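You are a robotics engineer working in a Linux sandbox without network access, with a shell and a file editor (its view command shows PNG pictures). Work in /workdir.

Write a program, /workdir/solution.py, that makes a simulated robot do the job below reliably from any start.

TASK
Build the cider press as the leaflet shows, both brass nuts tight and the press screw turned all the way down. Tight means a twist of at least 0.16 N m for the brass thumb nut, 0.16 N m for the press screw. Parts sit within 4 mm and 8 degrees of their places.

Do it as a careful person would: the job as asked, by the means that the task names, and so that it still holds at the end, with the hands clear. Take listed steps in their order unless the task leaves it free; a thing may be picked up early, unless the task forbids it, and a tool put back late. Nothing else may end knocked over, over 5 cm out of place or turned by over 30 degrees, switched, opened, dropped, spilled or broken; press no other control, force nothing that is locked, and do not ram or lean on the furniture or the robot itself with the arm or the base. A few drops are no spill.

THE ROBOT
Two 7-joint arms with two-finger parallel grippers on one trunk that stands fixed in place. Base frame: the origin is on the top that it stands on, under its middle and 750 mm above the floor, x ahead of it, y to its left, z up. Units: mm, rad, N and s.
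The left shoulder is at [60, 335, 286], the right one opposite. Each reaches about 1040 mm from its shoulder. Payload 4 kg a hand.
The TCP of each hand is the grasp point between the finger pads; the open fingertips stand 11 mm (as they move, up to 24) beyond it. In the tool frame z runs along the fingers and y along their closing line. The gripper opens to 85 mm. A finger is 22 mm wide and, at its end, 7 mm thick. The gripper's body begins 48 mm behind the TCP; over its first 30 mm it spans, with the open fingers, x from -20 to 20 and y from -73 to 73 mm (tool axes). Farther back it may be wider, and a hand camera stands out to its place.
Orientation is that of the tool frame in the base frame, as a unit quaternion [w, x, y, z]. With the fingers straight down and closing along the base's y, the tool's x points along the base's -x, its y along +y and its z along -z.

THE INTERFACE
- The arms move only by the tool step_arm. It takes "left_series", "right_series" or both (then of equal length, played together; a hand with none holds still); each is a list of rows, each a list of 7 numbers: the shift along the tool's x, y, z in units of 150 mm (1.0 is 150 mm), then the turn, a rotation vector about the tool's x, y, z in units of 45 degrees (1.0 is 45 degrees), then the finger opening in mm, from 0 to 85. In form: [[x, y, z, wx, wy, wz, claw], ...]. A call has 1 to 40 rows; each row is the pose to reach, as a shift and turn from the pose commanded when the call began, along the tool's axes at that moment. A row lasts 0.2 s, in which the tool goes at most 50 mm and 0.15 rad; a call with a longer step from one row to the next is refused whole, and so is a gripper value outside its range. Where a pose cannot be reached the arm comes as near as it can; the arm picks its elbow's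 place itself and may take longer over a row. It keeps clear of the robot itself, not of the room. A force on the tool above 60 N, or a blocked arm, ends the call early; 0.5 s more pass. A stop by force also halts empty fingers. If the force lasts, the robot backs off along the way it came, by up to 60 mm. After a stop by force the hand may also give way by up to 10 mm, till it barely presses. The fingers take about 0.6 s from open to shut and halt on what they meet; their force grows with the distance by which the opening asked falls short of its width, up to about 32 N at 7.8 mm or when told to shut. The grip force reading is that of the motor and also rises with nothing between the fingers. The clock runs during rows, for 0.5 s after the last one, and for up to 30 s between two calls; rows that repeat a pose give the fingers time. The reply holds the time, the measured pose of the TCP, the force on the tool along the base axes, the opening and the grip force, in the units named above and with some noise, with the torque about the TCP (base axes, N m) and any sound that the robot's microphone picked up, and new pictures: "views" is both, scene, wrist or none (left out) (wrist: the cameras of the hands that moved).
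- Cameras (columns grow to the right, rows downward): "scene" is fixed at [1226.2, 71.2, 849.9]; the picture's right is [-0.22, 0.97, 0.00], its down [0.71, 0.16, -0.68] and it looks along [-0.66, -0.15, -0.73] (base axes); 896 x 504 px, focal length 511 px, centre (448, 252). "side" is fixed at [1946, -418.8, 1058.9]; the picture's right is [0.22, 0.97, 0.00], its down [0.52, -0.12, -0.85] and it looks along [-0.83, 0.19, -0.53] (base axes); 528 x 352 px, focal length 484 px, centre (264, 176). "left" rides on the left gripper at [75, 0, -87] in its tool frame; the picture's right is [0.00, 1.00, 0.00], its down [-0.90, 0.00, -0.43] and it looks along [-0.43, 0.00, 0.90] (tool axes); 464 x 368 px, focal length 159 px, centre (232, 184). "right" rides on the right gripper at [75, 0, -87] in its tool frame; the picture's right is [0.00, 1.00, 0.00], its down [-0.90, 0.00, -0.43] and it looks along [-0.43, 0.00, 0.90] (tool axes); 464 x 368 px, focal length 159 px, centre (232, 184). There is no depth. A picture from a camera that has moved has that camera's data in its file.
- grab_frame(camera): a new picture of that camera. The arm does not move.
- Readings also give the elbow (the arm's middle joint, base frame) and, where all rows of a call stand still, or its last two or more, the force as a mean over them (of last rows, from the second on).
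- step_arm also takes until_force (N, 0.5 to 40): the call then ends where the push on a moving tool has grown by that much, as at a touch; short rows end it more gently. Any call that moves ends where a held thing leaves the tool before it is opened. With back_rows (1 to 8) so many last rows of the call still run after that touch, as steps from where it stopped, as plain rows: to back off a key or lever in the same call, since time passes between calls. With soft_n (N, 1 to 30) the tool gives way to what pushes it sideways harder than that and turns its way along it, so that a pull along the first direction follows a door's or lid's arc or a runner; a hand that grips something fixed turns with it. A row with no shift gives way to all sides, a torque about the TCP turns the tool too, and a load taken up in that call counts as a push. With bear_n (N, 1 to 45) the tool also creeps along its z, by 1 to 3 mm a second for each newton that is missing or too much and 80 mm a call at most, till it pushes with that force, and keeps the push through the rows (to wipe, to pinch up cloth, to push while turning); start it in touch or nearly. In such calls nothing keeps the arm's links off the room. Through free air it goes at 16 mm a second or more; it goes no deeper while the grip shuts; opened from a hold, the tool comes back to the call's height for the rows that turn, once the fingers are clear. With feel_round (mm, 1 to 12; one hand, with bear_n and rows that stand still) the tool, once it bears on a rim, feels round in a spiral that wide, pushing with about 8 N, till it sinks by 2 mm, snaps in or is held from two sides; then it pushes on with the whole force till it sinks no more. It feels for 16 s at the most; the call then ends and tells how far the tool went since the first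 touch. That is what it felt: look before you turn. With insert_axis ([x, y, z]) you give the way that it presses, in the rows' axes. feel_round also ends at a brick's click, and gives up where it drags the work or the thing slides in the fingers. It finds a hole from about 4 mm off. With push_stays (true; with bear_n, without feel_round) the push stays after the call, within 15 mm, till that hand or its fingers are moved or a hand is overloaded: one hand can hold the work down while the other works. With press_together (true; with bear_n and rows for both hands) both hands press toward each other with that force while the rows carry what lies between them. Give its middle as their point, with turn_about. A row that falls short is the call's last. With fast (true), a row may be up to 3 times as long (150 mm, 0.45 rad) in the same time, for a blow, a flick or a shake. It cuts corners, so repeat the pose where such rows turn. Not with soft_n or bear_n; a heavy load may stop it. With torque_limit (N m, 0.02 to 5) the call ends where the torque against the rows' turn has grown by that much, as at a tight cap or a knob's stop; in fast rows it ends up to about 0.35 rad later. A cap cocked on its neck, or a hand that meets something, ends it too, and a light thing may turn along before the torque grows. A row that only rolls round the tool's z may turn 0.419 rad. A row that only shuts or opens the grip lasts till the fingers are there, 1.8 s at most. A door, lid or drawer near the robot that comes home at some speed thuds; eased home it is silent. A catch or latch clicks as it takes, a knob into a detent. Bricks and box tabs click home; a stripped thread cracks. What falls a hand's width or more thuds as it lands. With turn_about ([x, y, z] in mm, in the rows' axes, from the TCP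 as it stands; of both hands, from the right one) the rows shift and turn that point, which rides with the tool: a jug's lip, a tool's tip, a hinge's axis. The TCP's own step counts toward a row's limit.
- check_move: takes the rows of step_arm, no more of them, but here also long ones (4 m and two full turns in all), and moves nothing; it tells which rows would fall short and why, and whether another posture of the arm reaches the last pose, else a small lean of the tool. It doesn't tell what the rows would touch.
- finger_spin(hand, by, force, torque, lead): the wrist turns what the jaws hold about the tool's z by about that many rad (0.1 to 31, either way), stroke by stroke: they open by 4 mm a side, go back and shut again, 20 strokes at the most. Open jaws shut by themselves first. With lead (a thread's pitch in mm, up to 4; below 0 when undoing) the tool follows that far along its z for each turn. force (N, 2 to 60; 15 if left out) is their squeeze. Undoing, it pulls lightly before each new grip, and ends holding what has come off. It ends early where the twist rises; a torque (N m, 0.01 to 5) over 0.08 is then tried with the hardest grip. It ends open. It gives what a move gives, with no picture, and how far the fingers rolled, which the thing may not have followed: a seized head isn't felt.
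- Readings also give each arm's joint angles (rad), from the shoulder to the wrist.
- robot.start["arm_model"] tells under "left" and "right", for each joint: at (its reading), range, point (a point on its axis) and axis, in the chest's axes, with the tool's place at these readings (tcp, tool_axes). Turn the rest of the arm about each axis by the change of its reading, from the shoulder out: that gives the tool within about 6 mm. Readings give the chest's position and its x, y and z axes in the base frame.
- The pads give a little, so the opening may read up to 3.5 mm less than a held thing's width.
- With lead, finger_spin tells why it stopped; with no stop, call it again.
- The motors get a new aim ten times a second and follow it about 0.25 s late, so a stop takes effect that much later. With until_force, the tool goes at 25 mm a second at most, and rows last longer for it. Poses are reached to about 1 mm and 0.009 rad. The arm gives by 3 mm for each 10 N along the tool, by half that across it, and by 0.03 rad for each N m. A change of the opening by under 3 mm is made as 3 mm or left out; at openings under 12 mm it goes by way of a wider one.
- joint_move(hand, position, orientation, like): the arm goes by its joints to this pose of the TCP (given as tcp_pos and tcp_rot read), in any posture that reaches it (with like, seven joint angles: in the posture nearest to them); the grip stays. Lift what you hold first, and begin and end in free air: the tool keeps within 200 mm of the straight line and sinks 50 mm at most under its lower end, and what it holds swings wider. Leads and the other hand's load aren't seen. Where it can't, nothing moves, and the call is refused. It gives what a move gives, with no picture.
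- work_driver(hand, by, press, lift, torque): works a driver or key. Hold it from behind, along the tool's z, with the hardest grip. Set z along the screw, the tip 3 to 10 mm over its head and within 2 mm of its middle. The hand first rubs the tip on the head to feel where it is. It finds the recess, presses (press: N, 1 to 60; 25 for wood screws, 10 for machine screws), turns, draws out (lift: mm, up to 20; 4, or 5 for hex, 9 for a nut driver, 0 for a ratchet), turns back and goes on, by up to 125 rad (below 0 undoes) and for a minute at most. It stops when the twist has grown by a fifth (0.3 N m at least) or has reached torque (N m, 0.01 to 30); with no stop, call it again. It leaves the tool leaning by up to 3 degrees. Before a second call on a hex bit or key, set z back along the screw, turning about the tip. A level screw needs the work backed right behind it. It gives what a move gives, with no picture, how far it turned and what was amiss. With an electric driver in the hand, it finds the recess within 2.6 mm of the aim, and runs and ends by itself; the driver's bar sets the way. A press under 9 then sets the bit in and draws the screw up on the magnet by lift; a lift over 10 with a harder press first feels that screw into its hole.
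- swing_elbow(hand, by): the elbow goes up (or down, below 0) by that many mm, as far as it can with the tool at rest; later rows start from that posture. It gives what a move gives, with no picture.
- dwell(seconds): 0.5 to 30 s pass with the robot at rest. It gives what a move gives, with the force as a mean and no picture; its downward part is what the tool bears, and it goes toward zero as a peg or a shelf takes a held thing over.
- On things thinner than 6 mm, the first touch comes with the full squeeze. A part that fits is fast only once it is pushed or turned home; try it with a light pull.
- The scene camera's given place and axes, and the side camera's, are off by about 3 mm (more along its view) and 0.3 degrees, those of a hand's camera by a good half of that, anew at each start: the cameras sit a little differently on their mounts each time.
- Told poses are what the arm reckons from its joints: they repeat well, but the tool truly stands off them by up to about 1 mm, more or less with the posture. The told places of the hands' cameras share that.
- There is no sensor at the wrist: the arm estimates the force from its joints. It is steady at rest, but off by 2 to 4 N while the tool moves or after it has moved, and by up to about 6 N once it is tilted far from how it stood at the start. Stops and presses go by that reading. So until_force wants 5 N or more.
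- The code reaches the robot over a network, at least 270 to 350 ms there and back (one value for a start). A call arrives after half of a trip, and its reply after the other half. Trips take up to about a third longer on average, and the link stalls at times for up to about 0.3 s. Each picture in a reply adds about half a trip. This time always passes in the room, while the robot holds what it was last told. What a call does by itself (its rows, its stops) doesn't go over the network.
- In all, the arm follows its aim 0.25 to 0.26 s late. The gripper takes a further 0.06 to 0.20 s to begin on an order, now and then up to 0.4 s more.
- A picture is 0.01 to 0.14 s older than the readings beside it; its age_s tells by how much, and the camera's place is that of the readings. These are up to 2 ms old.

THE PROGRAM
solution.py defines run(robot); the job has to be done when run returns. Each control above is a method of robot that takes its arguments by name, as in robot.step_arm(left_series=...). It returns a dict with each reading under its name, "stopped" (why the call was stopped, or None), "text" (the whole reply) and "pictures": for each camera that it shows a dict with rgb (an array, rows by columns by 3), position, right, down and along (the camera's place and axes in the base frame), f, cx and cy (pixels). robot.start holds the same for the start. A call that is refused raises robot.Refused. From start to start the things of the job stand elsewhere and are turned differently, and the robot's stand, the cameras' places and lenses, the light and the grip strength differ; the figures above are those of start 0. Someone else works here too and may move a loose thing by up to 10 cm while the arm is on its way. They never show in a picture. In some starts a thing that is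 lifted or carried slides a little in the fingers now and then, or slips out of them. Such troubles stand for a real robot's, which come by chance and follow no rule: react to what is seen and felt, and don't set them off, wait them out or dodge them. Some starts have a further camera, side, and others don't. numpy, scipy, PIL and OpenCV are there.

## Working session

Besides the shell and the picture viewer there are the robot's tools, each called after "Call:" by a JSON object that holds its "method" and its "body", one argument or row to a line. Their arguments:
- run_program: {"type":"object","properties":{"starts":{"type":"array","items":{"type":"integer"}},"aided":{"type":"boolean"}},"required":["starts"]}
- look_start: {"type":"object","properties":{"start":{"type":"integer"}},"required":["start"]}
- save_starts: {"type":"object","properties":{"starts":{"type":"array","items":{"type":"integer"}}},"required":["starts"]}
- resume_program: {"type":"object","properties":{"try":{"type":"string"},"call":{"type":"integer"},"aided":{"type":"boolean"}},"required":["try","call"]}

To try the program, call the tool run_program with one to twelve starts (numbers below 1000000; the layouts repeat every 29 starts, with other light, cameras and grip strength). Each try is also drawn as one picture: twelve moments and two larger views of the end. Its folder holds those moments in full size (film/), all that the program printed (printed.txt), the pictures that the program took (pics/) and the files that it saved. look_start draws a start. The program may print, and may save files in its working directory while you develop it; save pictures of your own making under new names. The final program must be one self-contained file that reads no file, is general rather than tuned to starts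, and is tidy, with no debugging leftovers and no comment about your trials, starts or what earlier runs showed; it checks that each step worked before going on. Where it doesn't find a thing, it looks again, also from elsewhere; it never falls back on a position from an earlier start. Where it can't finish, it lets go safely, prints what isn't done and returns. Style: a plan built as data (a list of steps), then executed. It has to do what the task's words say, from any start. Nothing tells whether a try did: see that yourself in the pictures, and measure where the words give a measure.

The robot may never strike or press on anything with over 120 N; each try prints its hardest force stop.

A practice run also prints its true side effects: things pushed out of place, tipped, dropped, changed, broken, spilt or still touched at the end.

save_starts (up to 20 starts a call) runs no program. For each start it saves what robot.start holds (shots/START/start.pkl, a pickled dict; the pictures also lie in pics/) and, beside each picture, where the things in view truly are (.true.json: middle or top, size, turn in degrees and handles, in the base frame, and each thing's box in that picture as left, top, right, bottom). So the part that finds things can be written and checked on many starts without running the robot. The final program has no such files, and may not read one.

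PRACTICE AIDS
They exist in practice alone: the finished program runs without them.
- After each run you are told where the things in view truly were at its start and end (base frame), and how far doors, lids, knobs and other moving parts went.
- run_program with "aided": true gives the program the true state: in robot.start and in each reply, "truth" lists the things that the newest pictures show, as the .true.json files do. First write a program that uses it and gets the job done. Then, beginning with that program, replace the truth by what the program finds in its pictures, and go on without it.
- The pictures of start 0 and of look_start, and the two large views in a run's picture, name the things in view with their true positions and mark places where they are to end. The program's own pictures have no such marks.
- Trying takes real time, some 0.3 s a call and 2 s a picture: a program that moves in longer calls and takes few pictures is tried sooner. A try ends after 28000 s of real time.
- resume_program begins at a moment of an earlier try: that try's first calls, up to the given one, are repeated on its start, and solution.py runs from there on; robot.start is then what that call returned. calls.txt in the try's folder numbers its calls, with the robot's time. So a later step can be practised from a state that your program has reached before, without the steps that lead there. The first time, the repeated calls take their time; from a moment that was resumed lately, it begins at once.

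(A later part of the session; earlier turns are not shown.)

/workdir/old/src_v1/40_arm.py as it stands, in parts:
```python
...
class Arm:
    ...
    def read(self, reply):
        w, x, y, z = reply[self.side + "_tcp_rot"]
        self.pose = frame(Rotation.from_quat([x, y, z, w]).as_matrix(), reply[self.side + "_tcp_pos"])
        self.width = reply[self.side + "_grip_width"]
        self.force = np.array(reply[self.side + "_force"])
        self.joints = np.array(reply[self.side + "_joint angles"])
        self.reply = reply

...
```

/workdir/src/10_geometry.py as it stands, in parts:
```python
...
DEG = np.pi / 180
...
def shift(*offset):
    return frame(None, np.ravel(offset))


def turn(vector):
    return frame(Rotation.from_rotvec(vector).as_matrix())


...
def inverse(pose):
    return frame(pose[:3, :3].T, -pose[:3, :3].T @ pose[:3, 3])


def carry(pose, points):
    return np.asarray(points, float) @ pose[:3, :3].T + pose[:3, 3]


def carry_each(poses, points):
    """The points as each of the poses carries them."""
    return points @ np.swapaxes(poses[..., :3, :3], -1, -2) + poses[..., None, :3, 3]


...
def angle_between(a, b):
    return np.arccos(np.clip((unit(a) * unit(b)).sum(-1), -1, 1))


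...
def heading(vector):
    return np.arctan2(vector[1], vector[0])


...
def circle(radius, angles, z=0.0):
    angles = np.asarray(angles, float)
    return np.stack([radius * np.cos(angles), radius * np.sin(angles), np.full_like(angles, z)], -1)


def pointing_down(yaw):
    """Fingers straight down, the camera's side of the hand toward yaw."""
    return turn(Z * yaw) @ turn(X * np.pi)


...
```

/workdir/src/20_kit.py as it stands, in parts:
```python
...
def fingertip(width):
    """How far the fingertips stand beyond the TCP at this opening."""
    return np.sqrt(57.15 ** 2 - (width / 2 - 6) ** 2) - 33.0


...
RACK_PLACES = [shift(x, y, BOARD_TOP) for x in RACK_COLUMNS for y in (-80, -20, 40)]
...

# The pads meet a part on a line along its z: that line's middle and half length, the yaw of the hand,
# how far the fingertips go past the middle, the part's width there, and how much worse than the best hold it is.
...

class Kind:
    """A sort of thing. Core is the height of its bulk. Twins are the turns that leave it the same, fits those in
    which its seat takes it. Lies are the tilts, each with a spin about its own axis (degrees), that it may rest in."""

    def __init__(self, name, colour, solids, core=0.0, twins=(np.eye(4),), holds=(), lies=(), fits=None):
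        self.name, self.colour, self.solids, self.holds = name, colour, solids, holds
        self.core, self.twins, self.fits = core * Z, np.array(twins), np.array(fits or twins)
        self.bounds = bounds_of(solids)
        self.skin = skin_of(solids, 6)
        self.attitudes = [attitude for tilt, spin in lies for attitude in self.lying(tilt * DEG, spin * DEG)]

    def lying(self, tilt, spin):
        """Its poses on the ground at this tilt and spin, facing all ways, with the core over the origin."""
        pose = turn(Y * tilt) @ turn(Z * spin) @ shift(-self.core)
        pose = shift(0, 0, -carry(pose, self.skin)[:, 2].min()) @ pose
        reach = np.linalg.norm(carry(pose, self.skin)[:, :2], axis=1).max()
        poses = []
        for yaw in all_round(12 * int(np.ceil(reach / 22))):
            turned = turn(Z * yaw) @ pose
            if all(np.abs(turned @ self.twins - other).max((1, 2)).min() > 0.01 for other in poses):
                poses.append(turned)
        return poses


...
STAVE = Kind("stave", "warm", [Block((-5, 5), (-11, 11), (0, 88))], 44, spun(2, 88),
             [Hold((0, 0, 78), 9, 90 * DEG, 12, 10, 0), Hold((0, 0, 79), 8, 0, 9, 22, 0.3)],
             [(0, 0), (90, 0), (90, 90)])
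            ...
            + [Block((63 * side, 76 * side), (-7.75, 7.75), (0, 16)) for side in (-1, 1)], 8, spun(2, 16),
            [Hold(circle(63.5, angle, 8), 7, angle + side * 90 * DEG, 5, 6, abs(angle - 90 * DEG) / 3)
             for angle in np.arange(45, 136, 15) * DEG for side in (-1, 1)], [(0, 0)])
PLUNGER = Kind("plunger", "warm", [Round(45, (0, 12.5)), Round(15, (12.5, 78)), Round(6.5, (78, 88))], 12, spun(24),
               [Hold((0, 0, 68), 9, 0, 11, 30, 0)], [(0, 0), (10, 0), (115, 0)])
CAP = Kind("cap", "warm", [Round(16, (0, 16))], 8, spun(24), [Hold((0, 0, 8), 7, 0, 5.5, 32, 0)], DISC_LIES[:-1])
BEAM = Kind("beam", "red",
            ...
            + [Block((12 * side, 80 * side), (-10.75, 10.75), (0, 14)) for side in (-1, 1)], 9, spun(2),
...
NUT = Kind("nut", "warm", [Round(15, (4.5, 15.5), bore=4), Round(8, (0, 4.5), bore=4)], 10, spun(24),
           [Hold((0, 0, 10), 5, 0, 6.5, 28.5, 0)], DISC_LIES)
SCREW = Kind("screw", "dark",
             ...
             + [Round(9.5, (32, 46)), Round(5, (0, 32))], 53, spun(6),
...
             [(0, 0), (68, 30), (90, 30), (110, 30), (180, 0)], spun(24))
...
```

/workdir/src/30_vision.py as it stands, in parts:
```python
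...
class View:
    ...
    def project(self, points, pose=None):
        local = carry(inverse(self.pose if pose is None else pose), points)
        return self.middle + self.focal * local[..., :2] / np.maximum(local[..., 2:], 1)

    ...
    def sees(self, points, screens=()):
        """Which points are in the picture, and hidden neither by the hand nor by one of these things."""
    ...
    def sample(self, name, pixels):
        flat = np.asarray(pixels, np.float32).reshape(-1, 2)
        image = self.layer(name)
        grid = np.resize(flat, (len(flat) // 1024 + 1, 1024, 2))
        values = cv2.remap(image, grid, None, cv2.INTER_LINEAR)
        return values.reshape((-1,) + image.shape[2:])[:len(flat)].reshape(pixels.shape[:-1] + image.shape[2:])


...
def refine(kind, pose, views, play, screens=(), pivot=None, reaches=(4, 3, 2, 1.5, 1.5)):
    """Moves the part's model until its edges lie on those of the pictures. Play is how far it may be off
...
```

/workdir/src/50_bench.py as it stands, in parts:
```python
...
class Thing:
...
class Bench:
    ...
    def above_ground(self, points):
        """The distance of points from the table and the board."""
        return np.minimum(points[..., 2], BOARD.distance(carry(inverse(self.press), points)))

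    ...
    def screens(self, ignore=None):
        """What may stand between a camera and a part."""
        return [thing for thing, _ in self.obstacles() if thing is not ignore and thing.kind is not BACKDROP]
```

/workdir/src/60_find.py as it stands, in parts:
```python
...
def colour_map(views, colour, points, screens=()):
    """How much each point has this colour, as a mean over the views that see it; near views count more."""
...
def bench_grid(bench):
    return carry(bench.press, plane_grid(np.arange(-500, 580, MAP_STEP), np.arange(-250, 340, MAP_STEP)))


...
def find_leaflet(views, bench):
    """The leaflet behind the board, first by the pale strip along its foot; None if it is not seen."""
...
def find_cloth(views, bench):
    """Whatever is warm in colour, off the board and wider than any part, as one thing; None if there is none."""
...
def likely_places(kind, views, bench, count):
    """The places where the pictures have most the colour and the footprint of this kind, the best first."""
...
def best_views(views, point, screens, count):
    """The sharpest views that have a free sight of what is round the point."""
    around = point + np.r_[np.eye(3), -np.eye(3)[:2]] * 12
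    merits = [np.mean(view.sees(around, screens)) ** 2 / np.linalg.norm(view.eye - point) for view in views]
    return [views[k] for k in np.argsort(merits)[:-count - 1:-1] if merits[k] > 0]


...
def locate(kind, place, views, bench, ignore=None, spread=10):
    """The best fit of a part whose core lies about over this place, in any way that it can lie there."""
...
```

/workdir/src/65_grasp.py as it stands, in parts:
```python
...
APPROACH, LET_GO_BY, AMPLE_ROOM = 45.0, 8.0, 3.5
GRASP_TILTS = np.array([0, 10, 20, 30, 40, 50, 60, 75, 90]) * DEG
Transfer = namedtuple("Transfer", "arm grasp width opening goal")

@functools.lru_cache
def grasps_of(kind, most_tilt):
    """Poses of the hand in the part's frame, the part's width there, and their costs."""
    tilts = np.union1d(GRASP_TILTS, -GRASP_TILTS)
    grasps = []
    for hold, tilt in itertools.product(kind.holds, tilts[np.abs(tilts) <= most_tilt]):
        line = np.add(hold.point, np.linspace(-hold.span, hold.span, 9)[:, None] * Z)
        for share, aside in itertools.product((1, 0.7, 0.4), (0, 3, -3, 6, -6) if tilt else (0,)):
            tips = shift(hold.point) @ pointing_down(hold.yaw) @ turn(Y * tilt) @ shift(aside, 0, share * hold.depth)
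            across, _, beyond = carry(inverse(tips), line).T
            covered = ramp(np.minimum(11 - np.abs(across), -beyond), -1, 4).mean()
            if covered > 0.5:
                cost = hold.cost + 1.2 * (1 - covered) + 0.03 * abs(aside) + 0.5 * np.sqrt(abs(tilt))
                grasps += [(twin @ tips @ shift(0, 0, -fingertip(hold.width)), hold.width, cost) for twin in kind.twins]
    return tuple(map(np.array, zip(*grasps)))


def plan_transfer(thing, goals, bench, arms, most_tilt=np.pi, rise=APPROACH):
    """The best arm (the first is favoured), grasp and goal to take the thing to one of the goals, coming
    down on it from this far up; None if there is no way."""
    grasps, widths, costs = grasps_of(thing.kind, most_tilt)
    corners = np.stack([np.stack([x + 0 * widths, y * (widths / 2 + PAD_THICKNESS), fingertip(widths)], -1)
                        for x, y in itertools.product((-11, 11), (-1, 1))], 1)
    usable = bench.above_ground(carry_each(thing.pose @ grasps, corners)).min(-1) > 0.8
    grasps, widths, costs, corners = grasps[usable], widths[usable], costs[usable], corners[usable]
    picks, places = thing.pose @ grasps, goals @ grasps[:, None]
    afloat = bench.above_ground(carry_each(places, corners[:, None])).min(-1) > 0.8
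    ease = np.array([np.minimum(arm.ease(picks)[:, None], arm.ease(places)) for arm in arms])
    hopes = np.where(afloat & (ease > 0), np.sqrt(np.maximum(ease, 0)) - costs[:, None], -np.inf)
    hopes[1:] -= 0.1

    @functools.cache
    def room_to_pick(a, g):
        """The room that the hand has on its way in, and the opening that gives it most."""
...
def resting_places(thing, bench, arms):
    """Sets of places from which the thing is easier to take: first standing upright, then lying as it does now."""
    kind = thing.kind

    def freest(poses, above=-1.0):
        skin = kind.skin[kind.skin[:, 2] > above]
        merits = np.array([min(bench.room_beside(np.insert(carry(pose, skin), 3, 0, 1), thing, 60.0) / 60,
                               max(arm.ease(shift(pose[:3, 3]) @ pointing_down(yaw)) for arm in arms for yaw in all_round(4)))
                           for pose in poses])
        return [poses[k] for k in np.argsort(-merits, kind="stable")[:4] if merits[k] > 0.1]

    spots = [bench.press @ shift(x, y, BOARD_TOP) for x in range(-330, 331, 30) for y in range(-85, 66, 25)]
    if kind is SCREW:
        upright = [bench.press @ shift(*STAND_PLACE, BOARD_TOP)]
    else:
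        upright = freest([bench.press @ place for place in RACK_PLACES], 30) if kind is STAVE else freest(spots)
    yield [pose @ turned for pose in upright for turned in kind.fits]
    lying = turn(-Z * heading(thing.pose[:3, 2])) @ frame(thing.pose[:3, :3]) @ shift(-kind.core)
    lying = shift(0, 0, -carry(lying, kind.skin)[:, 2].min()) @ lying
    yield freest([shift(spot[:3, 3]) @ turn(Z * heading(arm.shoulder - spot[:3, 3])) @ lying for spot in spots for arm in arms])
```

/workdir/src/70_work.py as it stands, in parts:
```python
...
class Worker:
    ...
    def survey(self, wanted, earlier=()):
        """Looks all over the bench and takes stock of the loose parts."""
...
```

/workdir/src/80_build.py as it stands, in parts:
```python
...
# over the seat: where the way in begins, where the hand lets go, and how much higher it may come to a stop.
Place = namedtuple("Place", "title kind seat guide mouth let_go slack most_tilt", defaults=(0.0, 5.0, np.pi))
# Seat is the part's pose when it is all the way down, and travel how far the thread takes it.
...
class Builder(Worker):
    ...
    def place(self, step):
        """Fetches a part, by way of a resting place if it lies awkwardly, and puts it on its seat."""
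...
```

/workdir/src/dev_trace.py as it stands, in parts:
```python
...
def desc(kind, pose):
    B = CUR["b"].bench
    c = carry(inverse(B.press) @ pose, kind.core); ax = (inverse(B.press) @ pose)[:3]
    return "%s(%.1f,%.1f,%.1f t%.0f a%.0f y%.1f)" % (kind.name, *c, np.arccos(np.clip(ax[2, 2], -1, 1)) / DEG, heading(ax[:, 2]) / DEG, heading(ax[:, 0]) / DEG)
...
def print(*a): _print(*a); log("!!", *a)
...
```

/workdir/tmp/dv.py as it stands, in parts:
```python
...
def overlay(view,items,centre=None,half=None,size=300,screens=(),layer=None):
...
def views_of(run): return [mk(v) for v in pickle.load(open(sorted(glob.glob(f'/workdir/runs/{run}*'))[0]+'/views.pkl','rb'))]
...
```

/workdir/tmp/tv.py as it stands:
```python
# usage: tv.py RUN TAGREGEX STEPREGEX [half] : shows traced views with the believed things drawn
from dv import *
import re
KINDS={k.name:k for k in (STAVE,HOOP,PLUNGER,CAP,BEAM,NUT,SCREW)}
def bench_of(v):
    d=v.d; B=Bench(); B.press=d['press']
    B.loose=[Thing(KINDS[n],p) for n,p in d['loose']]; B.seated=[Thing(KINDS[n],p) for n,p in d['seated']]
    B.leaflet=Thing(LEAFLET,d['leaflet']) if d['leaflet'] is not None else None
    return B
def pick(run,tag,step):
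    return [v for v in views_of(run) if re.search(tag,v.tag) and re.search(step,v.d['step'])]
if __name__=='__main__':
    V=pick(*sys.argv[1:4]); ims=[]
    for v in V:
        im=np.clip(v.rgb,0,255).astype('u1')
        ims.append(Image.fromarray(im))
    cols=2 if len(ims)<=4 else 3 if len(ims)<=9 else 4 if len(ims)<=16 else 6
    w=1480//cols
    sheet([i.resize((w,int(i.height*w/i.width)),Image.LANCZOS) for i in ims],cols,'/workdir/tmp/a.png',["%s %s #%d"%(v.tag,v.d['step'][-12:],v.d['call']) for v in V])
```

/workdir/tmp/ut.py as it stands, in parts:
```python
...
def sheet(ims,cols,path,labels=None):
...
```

```bash
cd /workdir && python - <<'E'
p='src/20_kit.py'; s=open(p).read()
a=s.index('# The pads meet a part'); b=s.index('class Kind')
s=s[:a]+'''# The fingers come down the z axis of a hold's pose and shut along its y. They touch on a line of half length
# span, and their tips go past its middle by depth. Cost tells how much worse than the best hold it is.
Hold = namedtuple("Hold", "pose span depth width cost")


def spot(point, yaw=0.0):
    return shift(point) @ turn(Z * yaw)


'''+s[b:]
s=s.replace("[Hold((0, 0, 78), 9, 90 * DEG, 12, 10, 0), Hold((0, 0, 79), 8, 0, 9, 22, 0.3)]","[Hold(spot(78 * Z, 90 * DEG), 9, 12, 10, 0), Hold(spot(79 * Z), 8, 9, 22, 0.3)]")
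s=s.replace("[Hold(circle(63.5, angle, 8), 7, angle + side * 90 * DEG, 5, 6, abs(angle - 90 * DEG) / 3)","[Hold(spot(circle(63.5, angle, 8), angle + side * 90 * DEG), 7, 5, 6, abs(angle - 90 * DEG) / 3)")
s=s.replace("[Hold((0, 0, 68), 9, 0, 11, 30, 0)]","[Hold(spot(68 * Z), 9, 11, 30, 0)]")
s=s.replace("[Hold((0, 0, 8), 7, 0, 5.5, 32, 0)]","[Hold(spot(8 * Z), 7, 5.5, 32, 0)]")
s=s.replace("[Hold((0, 0, 9), 8, 0, 6.5, 34, 0)] + [Hold((32, 0, 7), 6, yaw, 4.5, 21.5, 0.5) for yaw in (0, np.pi)], [(0, 0)])","[Hold(spot(9 * Z), 8, 6.5, 34, 0)] + [Hold(spot((31, 0, 7), yaw), 6, 4.5, 21.5, 0.5) for yaw in (0, np.pi)],\n            [(0, 0)])")
s=s.replace("[Hold((0, 0, 10), 5, 0, 6.5, 28.5, 0)]","[Hold(spot(10 * Z), 5, 6.5, 28.5, 0)]")
s=s.replace("[Hold((0, 0, 55), 8, 0, 9, 49, 0), Hold((0, 0, 55), 8, 90 * DEG, 9, 54.5, 0.1)],","""[Hold(spot(55 * Z), 8, 9, 49, 0), Hold(spot(55 * Z, 90 * DEG), 8, 9, 54.5, 0.1)]
             + [Hold(shift(0, 19, 55) @ turn(-X * 90 * DEG) @ turn(Z * yaw), 4, 5, 18, 0.7) for yaw in (0, np.pi)],""")
open(p,'w').write(s)
p='src/65_grasp.py'; s=open(p).read()
s=s.replace("line = np.add(hold.point, np.linspace(-hold.span, hold.span, 9)[:, None] * Z)","line = np.linspace(-hold.span, hold.span, 9)[:, None] * Z")
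s=s.replace("tips = shift(hold.point) @ pointing_down(hold.yaw) @ turn(Y * tilt) @ shift(aside, 0, share * hold.depth)","tips = pointing_down(0) @ turn(Y * tilt) @ shift(aside, 0, share * hold.depth)")
s=s.replace('''            if covered > 0.5:
                cost = hold.cost + 1.2 * (1 - covered) + 0.03 * abs(aside) + 0.5 * np.sqrt(abs(tilt))
                grasps += [(twin @ tips @ shift(0, 0, -fingertip(hold.width)), hold.width, cost) for twin in kind.twins]
''','''            pose = hold.pose @ tips @ shift(0, 0, -fingertip(hold.width))
            cost = hold.cost + 1.2 * (1 - covered) + 0.03 * abs(aside) + 0.5 * np.sqrt(abs(tilt))
            if covered > 0.5:
                grasps += [(twin @ pose, hold.width, cost) for twin in kind.twins]
''')
s=s.replace("def grasps_of(kind, most_tilt):","def grasps_of(kind):").replace("tilts = np.union1d(GRASP_TILTS, -GRASP_TILTS)\n    grasps = []\n    for hold, tilt in itertools.product(kind.holds, tilts[np.abs(tilts) <= most_tilt]):","grasps = []\n    for hold, tilt in itertools.product(kind.holds, np.union1d(GRASP_TILTS, -GRASP_TILTS)):")
s=s.replace("def plan_transfer(thing, goals, bench, arms, most_tilt=np.pi, rise=APPROACH):","def plan_transfer(thing, goals, bench, arms, most_lean=MOST_LEAN, rise=APPROACH):")
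s=s.replace('''coming
    down on it from this far up; None if there is no way."""
    grasps, widths, costs = grasps_of(thing.kind, most_tilt)''','''coming
    down on it from this far up with the hand leaning no more than this; None if there is no way."""
    grasps, widths, costs = grasps_of(thing.kind)''')
s=s.replace('''    usable = bench.above_ground(carry_each(thing.pose @ grasps, corners)).min(-1) > 0.8
''','''    usable = bench.above_ground(carry_each(thing.pose @ grasps, corners)).min(-1) > 0.8
    usable &= angle_between((goals[0] @ grasps)[:, :3, 2], -Z) < most_lean + 2 * DEG
''')
s=s.replace("Transfer = namedtuple","MOST_LEAN = 60 * DEG\nTransfer = namedtuple")
s=s.replace("spots = [bench.press @ shift(x","places = [bench.press @ shift(x").replace("else freest(spots)","else freest(places)").replace("yield freest([shift(spot[:3, 3]) @ turn(Z * heading(arm.shoulder - spot[:3, 3])) @ lying for spot in spots for arm in arms])","yield freest([spot(place[:3, 3], heading(arm.shoulder - place[:3, 3])) @ lying for place in places for arm in arms])")
open(p,'w').write(s)
p='src/80_build.py'; s=open(p).read()
s=s.replace("slack most_tilt\", defaults=(0.0, 5.0, np.pi))","slack most_lean\", defaults=(0.0, 5.0, MOST_LEAN))").replace("most_tilt","most_lean")
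open(p,'w').write(s)
E
cd tmp && sed -i 's/most_tilt/most_lean/' t_plan.py && export OMP_NUM_THREADS=1 && (python t_plan.py 0 6 'screw' > s1.txt 2>&1 & python t_plan.py 6 11 'screw' > s2.txt 2>&1; wait; cat s1.txt s2.txt | grep -v missing)
cat > t_rack.py <<'E'
from tv import *
V=[v for v in views_of('019') if v.tag=='survey']
for k in range(0,len(V),8):
    vs=V[k:k+8]; B=bench_of(vs[0]); B.loose=[Thing(STAVE,B.press@p) for p in RACK_PLACES]
    out=[]
    for t in B.loose:
        sc=B.screens(t); close=best_views(vs,carry(t.pose,80*Z),sc,4)
        f=refine(STAVE,t.pose,close,(.3,2,1e-3,1e-5,1e-5,.01),sc,pivot=t.pose)
        pts=carry(t.pose,np.arange(45,85,4)[:,None]*Z)
        w=[v.sample('warm',v.project(pts)).mean() for v in vs if v.sees(pts).all()]
        out.append("%.2f/%.2f"%(f.support,min(w)))
    print(vs[0].d['step'],out)
E
python t_rack.py
```

```text
016_start10
   screw(-59.7,-148.8,33.4 t92 a118 y-149.5) l 49.0 14.0 [ 0.6 -1.  44.2] lean 58/40 ease 1.00/1.00  2.2s
017_start29
   screw(-181.9,-22.0,34.1 t91 a83 y173.8) r 54.5 9.0 [ 4.2 -2.4 51. ] lean 41/50 ease 1.00/1.00  2.1s
017_start33
   screw(-64.3,181.7,25.6 t68 a157 y-147.9) l 49.0 14.0 [ 1.6 -2.7 53.2] lean 30/60 ease 1.00/1.00  1.1s
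017_start35
   screw(-147.4,-33.3,32.9 t91 a-1 y90.4) l 18.0 14.0 [-11.8   7.8  55. ] lean 10/10 ease 1.00/1.00 -> rest 4.2s
   screw(210.0,40.0,33.6 t91 a120 y-148.5) l 54.5 14.0 [ 6.  -3.4 49.2] lean 41/50 ease 0.81/0.89  0.1s
017_start38
   screw(-172.4,-98.7,33.9 t89 a83 y171.8) r 54.5 14.0 [ 6.7 -3.9 50.5] lean 29/60 ease 1.00/1.00  0.4s
017_start41
   screw(-154.2,-32.6,32.8 t91 a15 y106.1) l 18.0 14.0 [-13.    8.9  55. ] lean 21/21 ease 1.00/0.85 -> rest 4.2s
   screw(210.0,-35.0,33.6 t91 a177 y-92.0) l 54.5 14.0 [ 5.5 -3.2 55. ] lean 1/1 ease 1.00/1.00 -> rest 4.0s
   screw(180.0,-60.0,33.6 t91 a175 y-93.9) l 54.5 14.0 [ 5.3 -3.  53.4] lean 16/16 ease 1.00/1.00 -> rest 4.4s
017_start42
   screw(42.8,124.5,34.4 t89 a-7 y82.2) l 49.0 14.0 [ 3.4 -6.  49.2] lean 47/50 ease 1.00/0.99  0.2s
017_start46
   screw(-200.5,-98.3,33.4 t89 a142 y-129.6) l 18.0 14.0 [-12.1   7.   55. ] lean 1/1 ease 1.00/1.00 -> rest 3.4s
   screw(210.0,40.0,33.5 t89 a120 y-152.3) l 54.5 14.0 [ 5.  -2.9 48.1] lean 49/40 ease 1.00/1.00  0.1s
017_start48
   screw(-99.4,-141.5,33.6 t92 a75 y169.1) l 54.5 14.0 [ 5.3 -3.  53.4] lean 17/17 ease 1.00/1.00 -> rest 3.7s
   screw(210.0,-10.0,33.8 t92 a175 y-91.5) l 54.5 14.0 [ 5.5 -3.2 55. ] lean 2/2 ease 1.00/1.00 -> rest 4.4s
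   screw(210.0,40.0,33.8 t92 a120 y-146.4) r 54.5 14.0 [ 6.  -3.4 49.2] lean 42/50 ease 0.84/1.00  0.2s
017_start52
   screw(-164.6,-70.2,62.0 t0 a-37 y60.2) r 49.0 14.0 [-0.  0. 46.] lean 0/0 ease 1.00/1.00  0.1s
017_start55
   screw(-183.6,-41.3,34.7 t90 a-75 y15.4) r 54.5 9.0 [ 4.7 -2.7 51.8] lean 30/60 ease 1.00/0.90  1.3s
set stave 1 ['0.55/0.80', '0.57/0.88', '0.52/0.89', '0.55/0.68', '0.49/0.55', '0.61/0.87', '0.55/0.69', '0.44/0.36', '0.51/0.82', '0.63/0.99', '0.60/0.80', '0.61/0.90']
set stave 7 ['0.13/0.00', '0.05/0.06', '0.06/0.07', '0.20/0.08', '0.08/0.23', '0.04/0.11', '0.37/0.67', '0.31/0.70', '0.51/1.00', '0.57/0.92', '0.52/0.90', '0.54/1.00']
set stave 9 ['0.13/0.00', '0.05/0.07', '0.06/0.09', '0.18/0.09', '0.10/0.23', '0.06/0.14', '0.24/0.32', '0.28/0.42', '0.49/1.00', '0.56/0.92', '0.49/0.94', '0.55/1.00']
```

```bash
cd /workdir/tmp && cat > t_pl.py <<'E'
from tv import *
ims=[];lab=[]
for run in ('017_start52','017_start35'):
    B,vs,room,T=survey(run)
    B.leaflet=find_leaflet(vs+room,B); B.cloth=find_cloth(vs+room,B)
    B.loose=[Thing(STAVE,B.press@p) for p in RACK_PLACES]
    print(run,'cloth',[carry(inverse(B.press),s.foot)[:2].round() for s in B.cloth.kind.solids][::4])
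    for place,m in likely_places(PLUNGER,vs+room,B,5):
        f=locate(PLUNGER,place,vs,B); print(carry(inverse(B.press),place),'%.2f'%m,desc(B,f),'%.2f'%f.support)
    g=bench_grid(B)
    for h in (17,58):
        ims.append((colour_map(vs+room,'warm',g+h*Z,B.screens()).T[::-1]*255).astype('u1')); lab.append(run+' %d'%h)
    at=carry(B.press,(-165,65,20) if '52' in run else (-93,-165,20))
    row=np.concatenate([overlay(v,[],at,70,170) for v in best_views(vs,at,B.screens(),4)],1)
    ims.append(row); lab.append('')
sheet([Image.fromarray(i).resize((700,int(700*i.shape[0]/i.shape[1]))) for i in ims],2,'a.png',lab)
E
OMP_NUM_THREADS=2 python t_pl.py
```

```text
Traceback (most recent call last):
  File "/workdir/tmp/t_pl.py", line 7, in <module>
    print(run,'cloth',[carry(inverse(B.press),s.foot)[:2].round() for s in B.cloth.kind.solids][::4])
                                                                           ^^^^^^^^^^^^
AttributeError: 'NoneType' object has no attribute 'kind'
```

View /workdir/tmp/a.png

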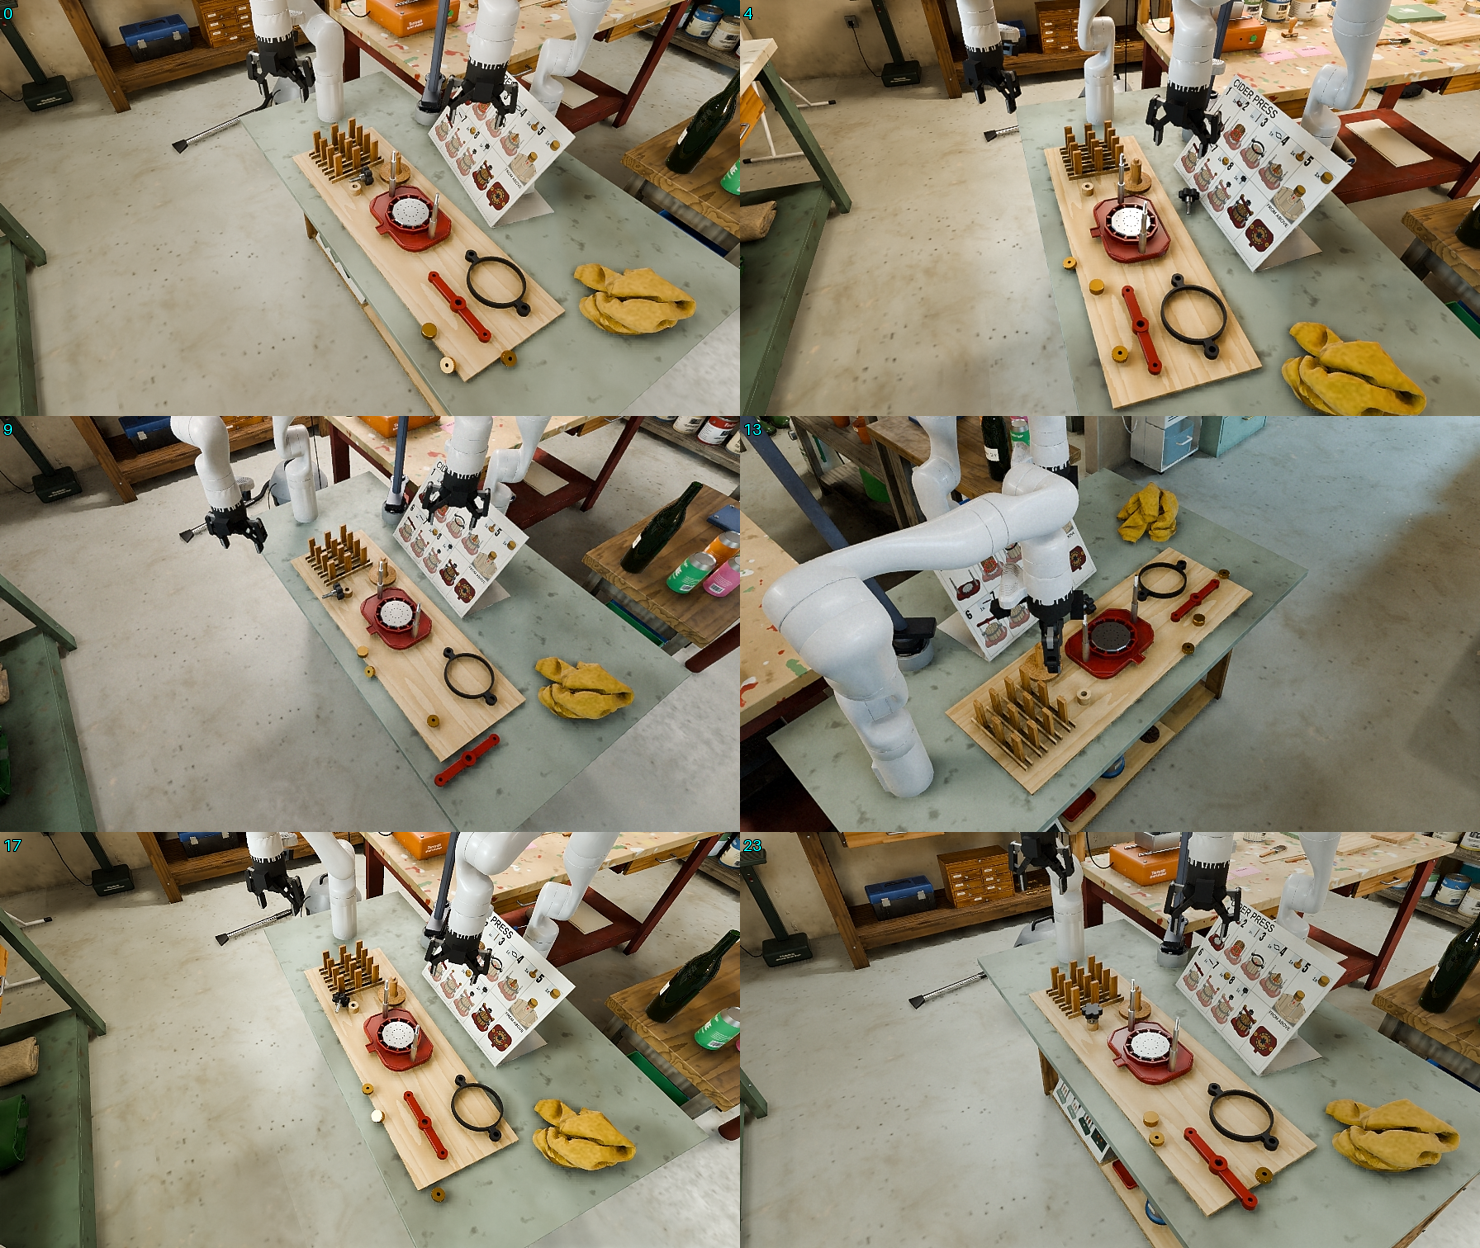

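```bash
cd /workdir/tmp && sed -i "s/print(run,'cloth',.*/print(run,'cloth',B.cloth and len(B.cloth.kind.solids))/" t_pl.py && rm a.png && OMP_NUM_THREADS=2 python t_pl.py
```

```text
017_start52 cloth None
[-164.   86.    0.] 0.43 plunger(-161.9,83.5,27.2 t10 a-34 y-30.0) 0.19
[371.5 261.    0. ] 0.33 plunger(357.4,261.0,21.0 t0 a0 y0.0) 0.00
[ 200. -124.    0.] 0.33 plunger(195.1,-116.6,50.4 t113 a61 y-120.0) 0.13
[-3.  89.5  0. ] 0.32 plunger(-6.5,96.6,21.0 t0 a0 y0.0) 0.00
[-41.5  89.5   0. ] 0.30 plunger(-41.5,89.5,12.0 t0 a0 y0.0) 0.00
017_start35 cloth 2
[ -83.5 -134.5    0. ] 0.40 plunger(-89.9,-145.7,27.9 t13 a6 y-20.1) 0.19
[-227.    12.5    0. ] 0.22 plunger(-227.0,1.9,21.0 t0 a0 y0.0) 0.00
[333. 254.   0.] 0.21 plunger(318.9,254.0,21.0 t0 a0 y0.0) 0.00
[-335.5   23.     0. ] 0.21 plunger(-335.5,33.6,12.0 t0 a0 y0.0) 0.00
[340.  222.5   0. ] 0.20 plunger(325.9,222.5,21.0 t0 a0 y0.0) 0.00
```

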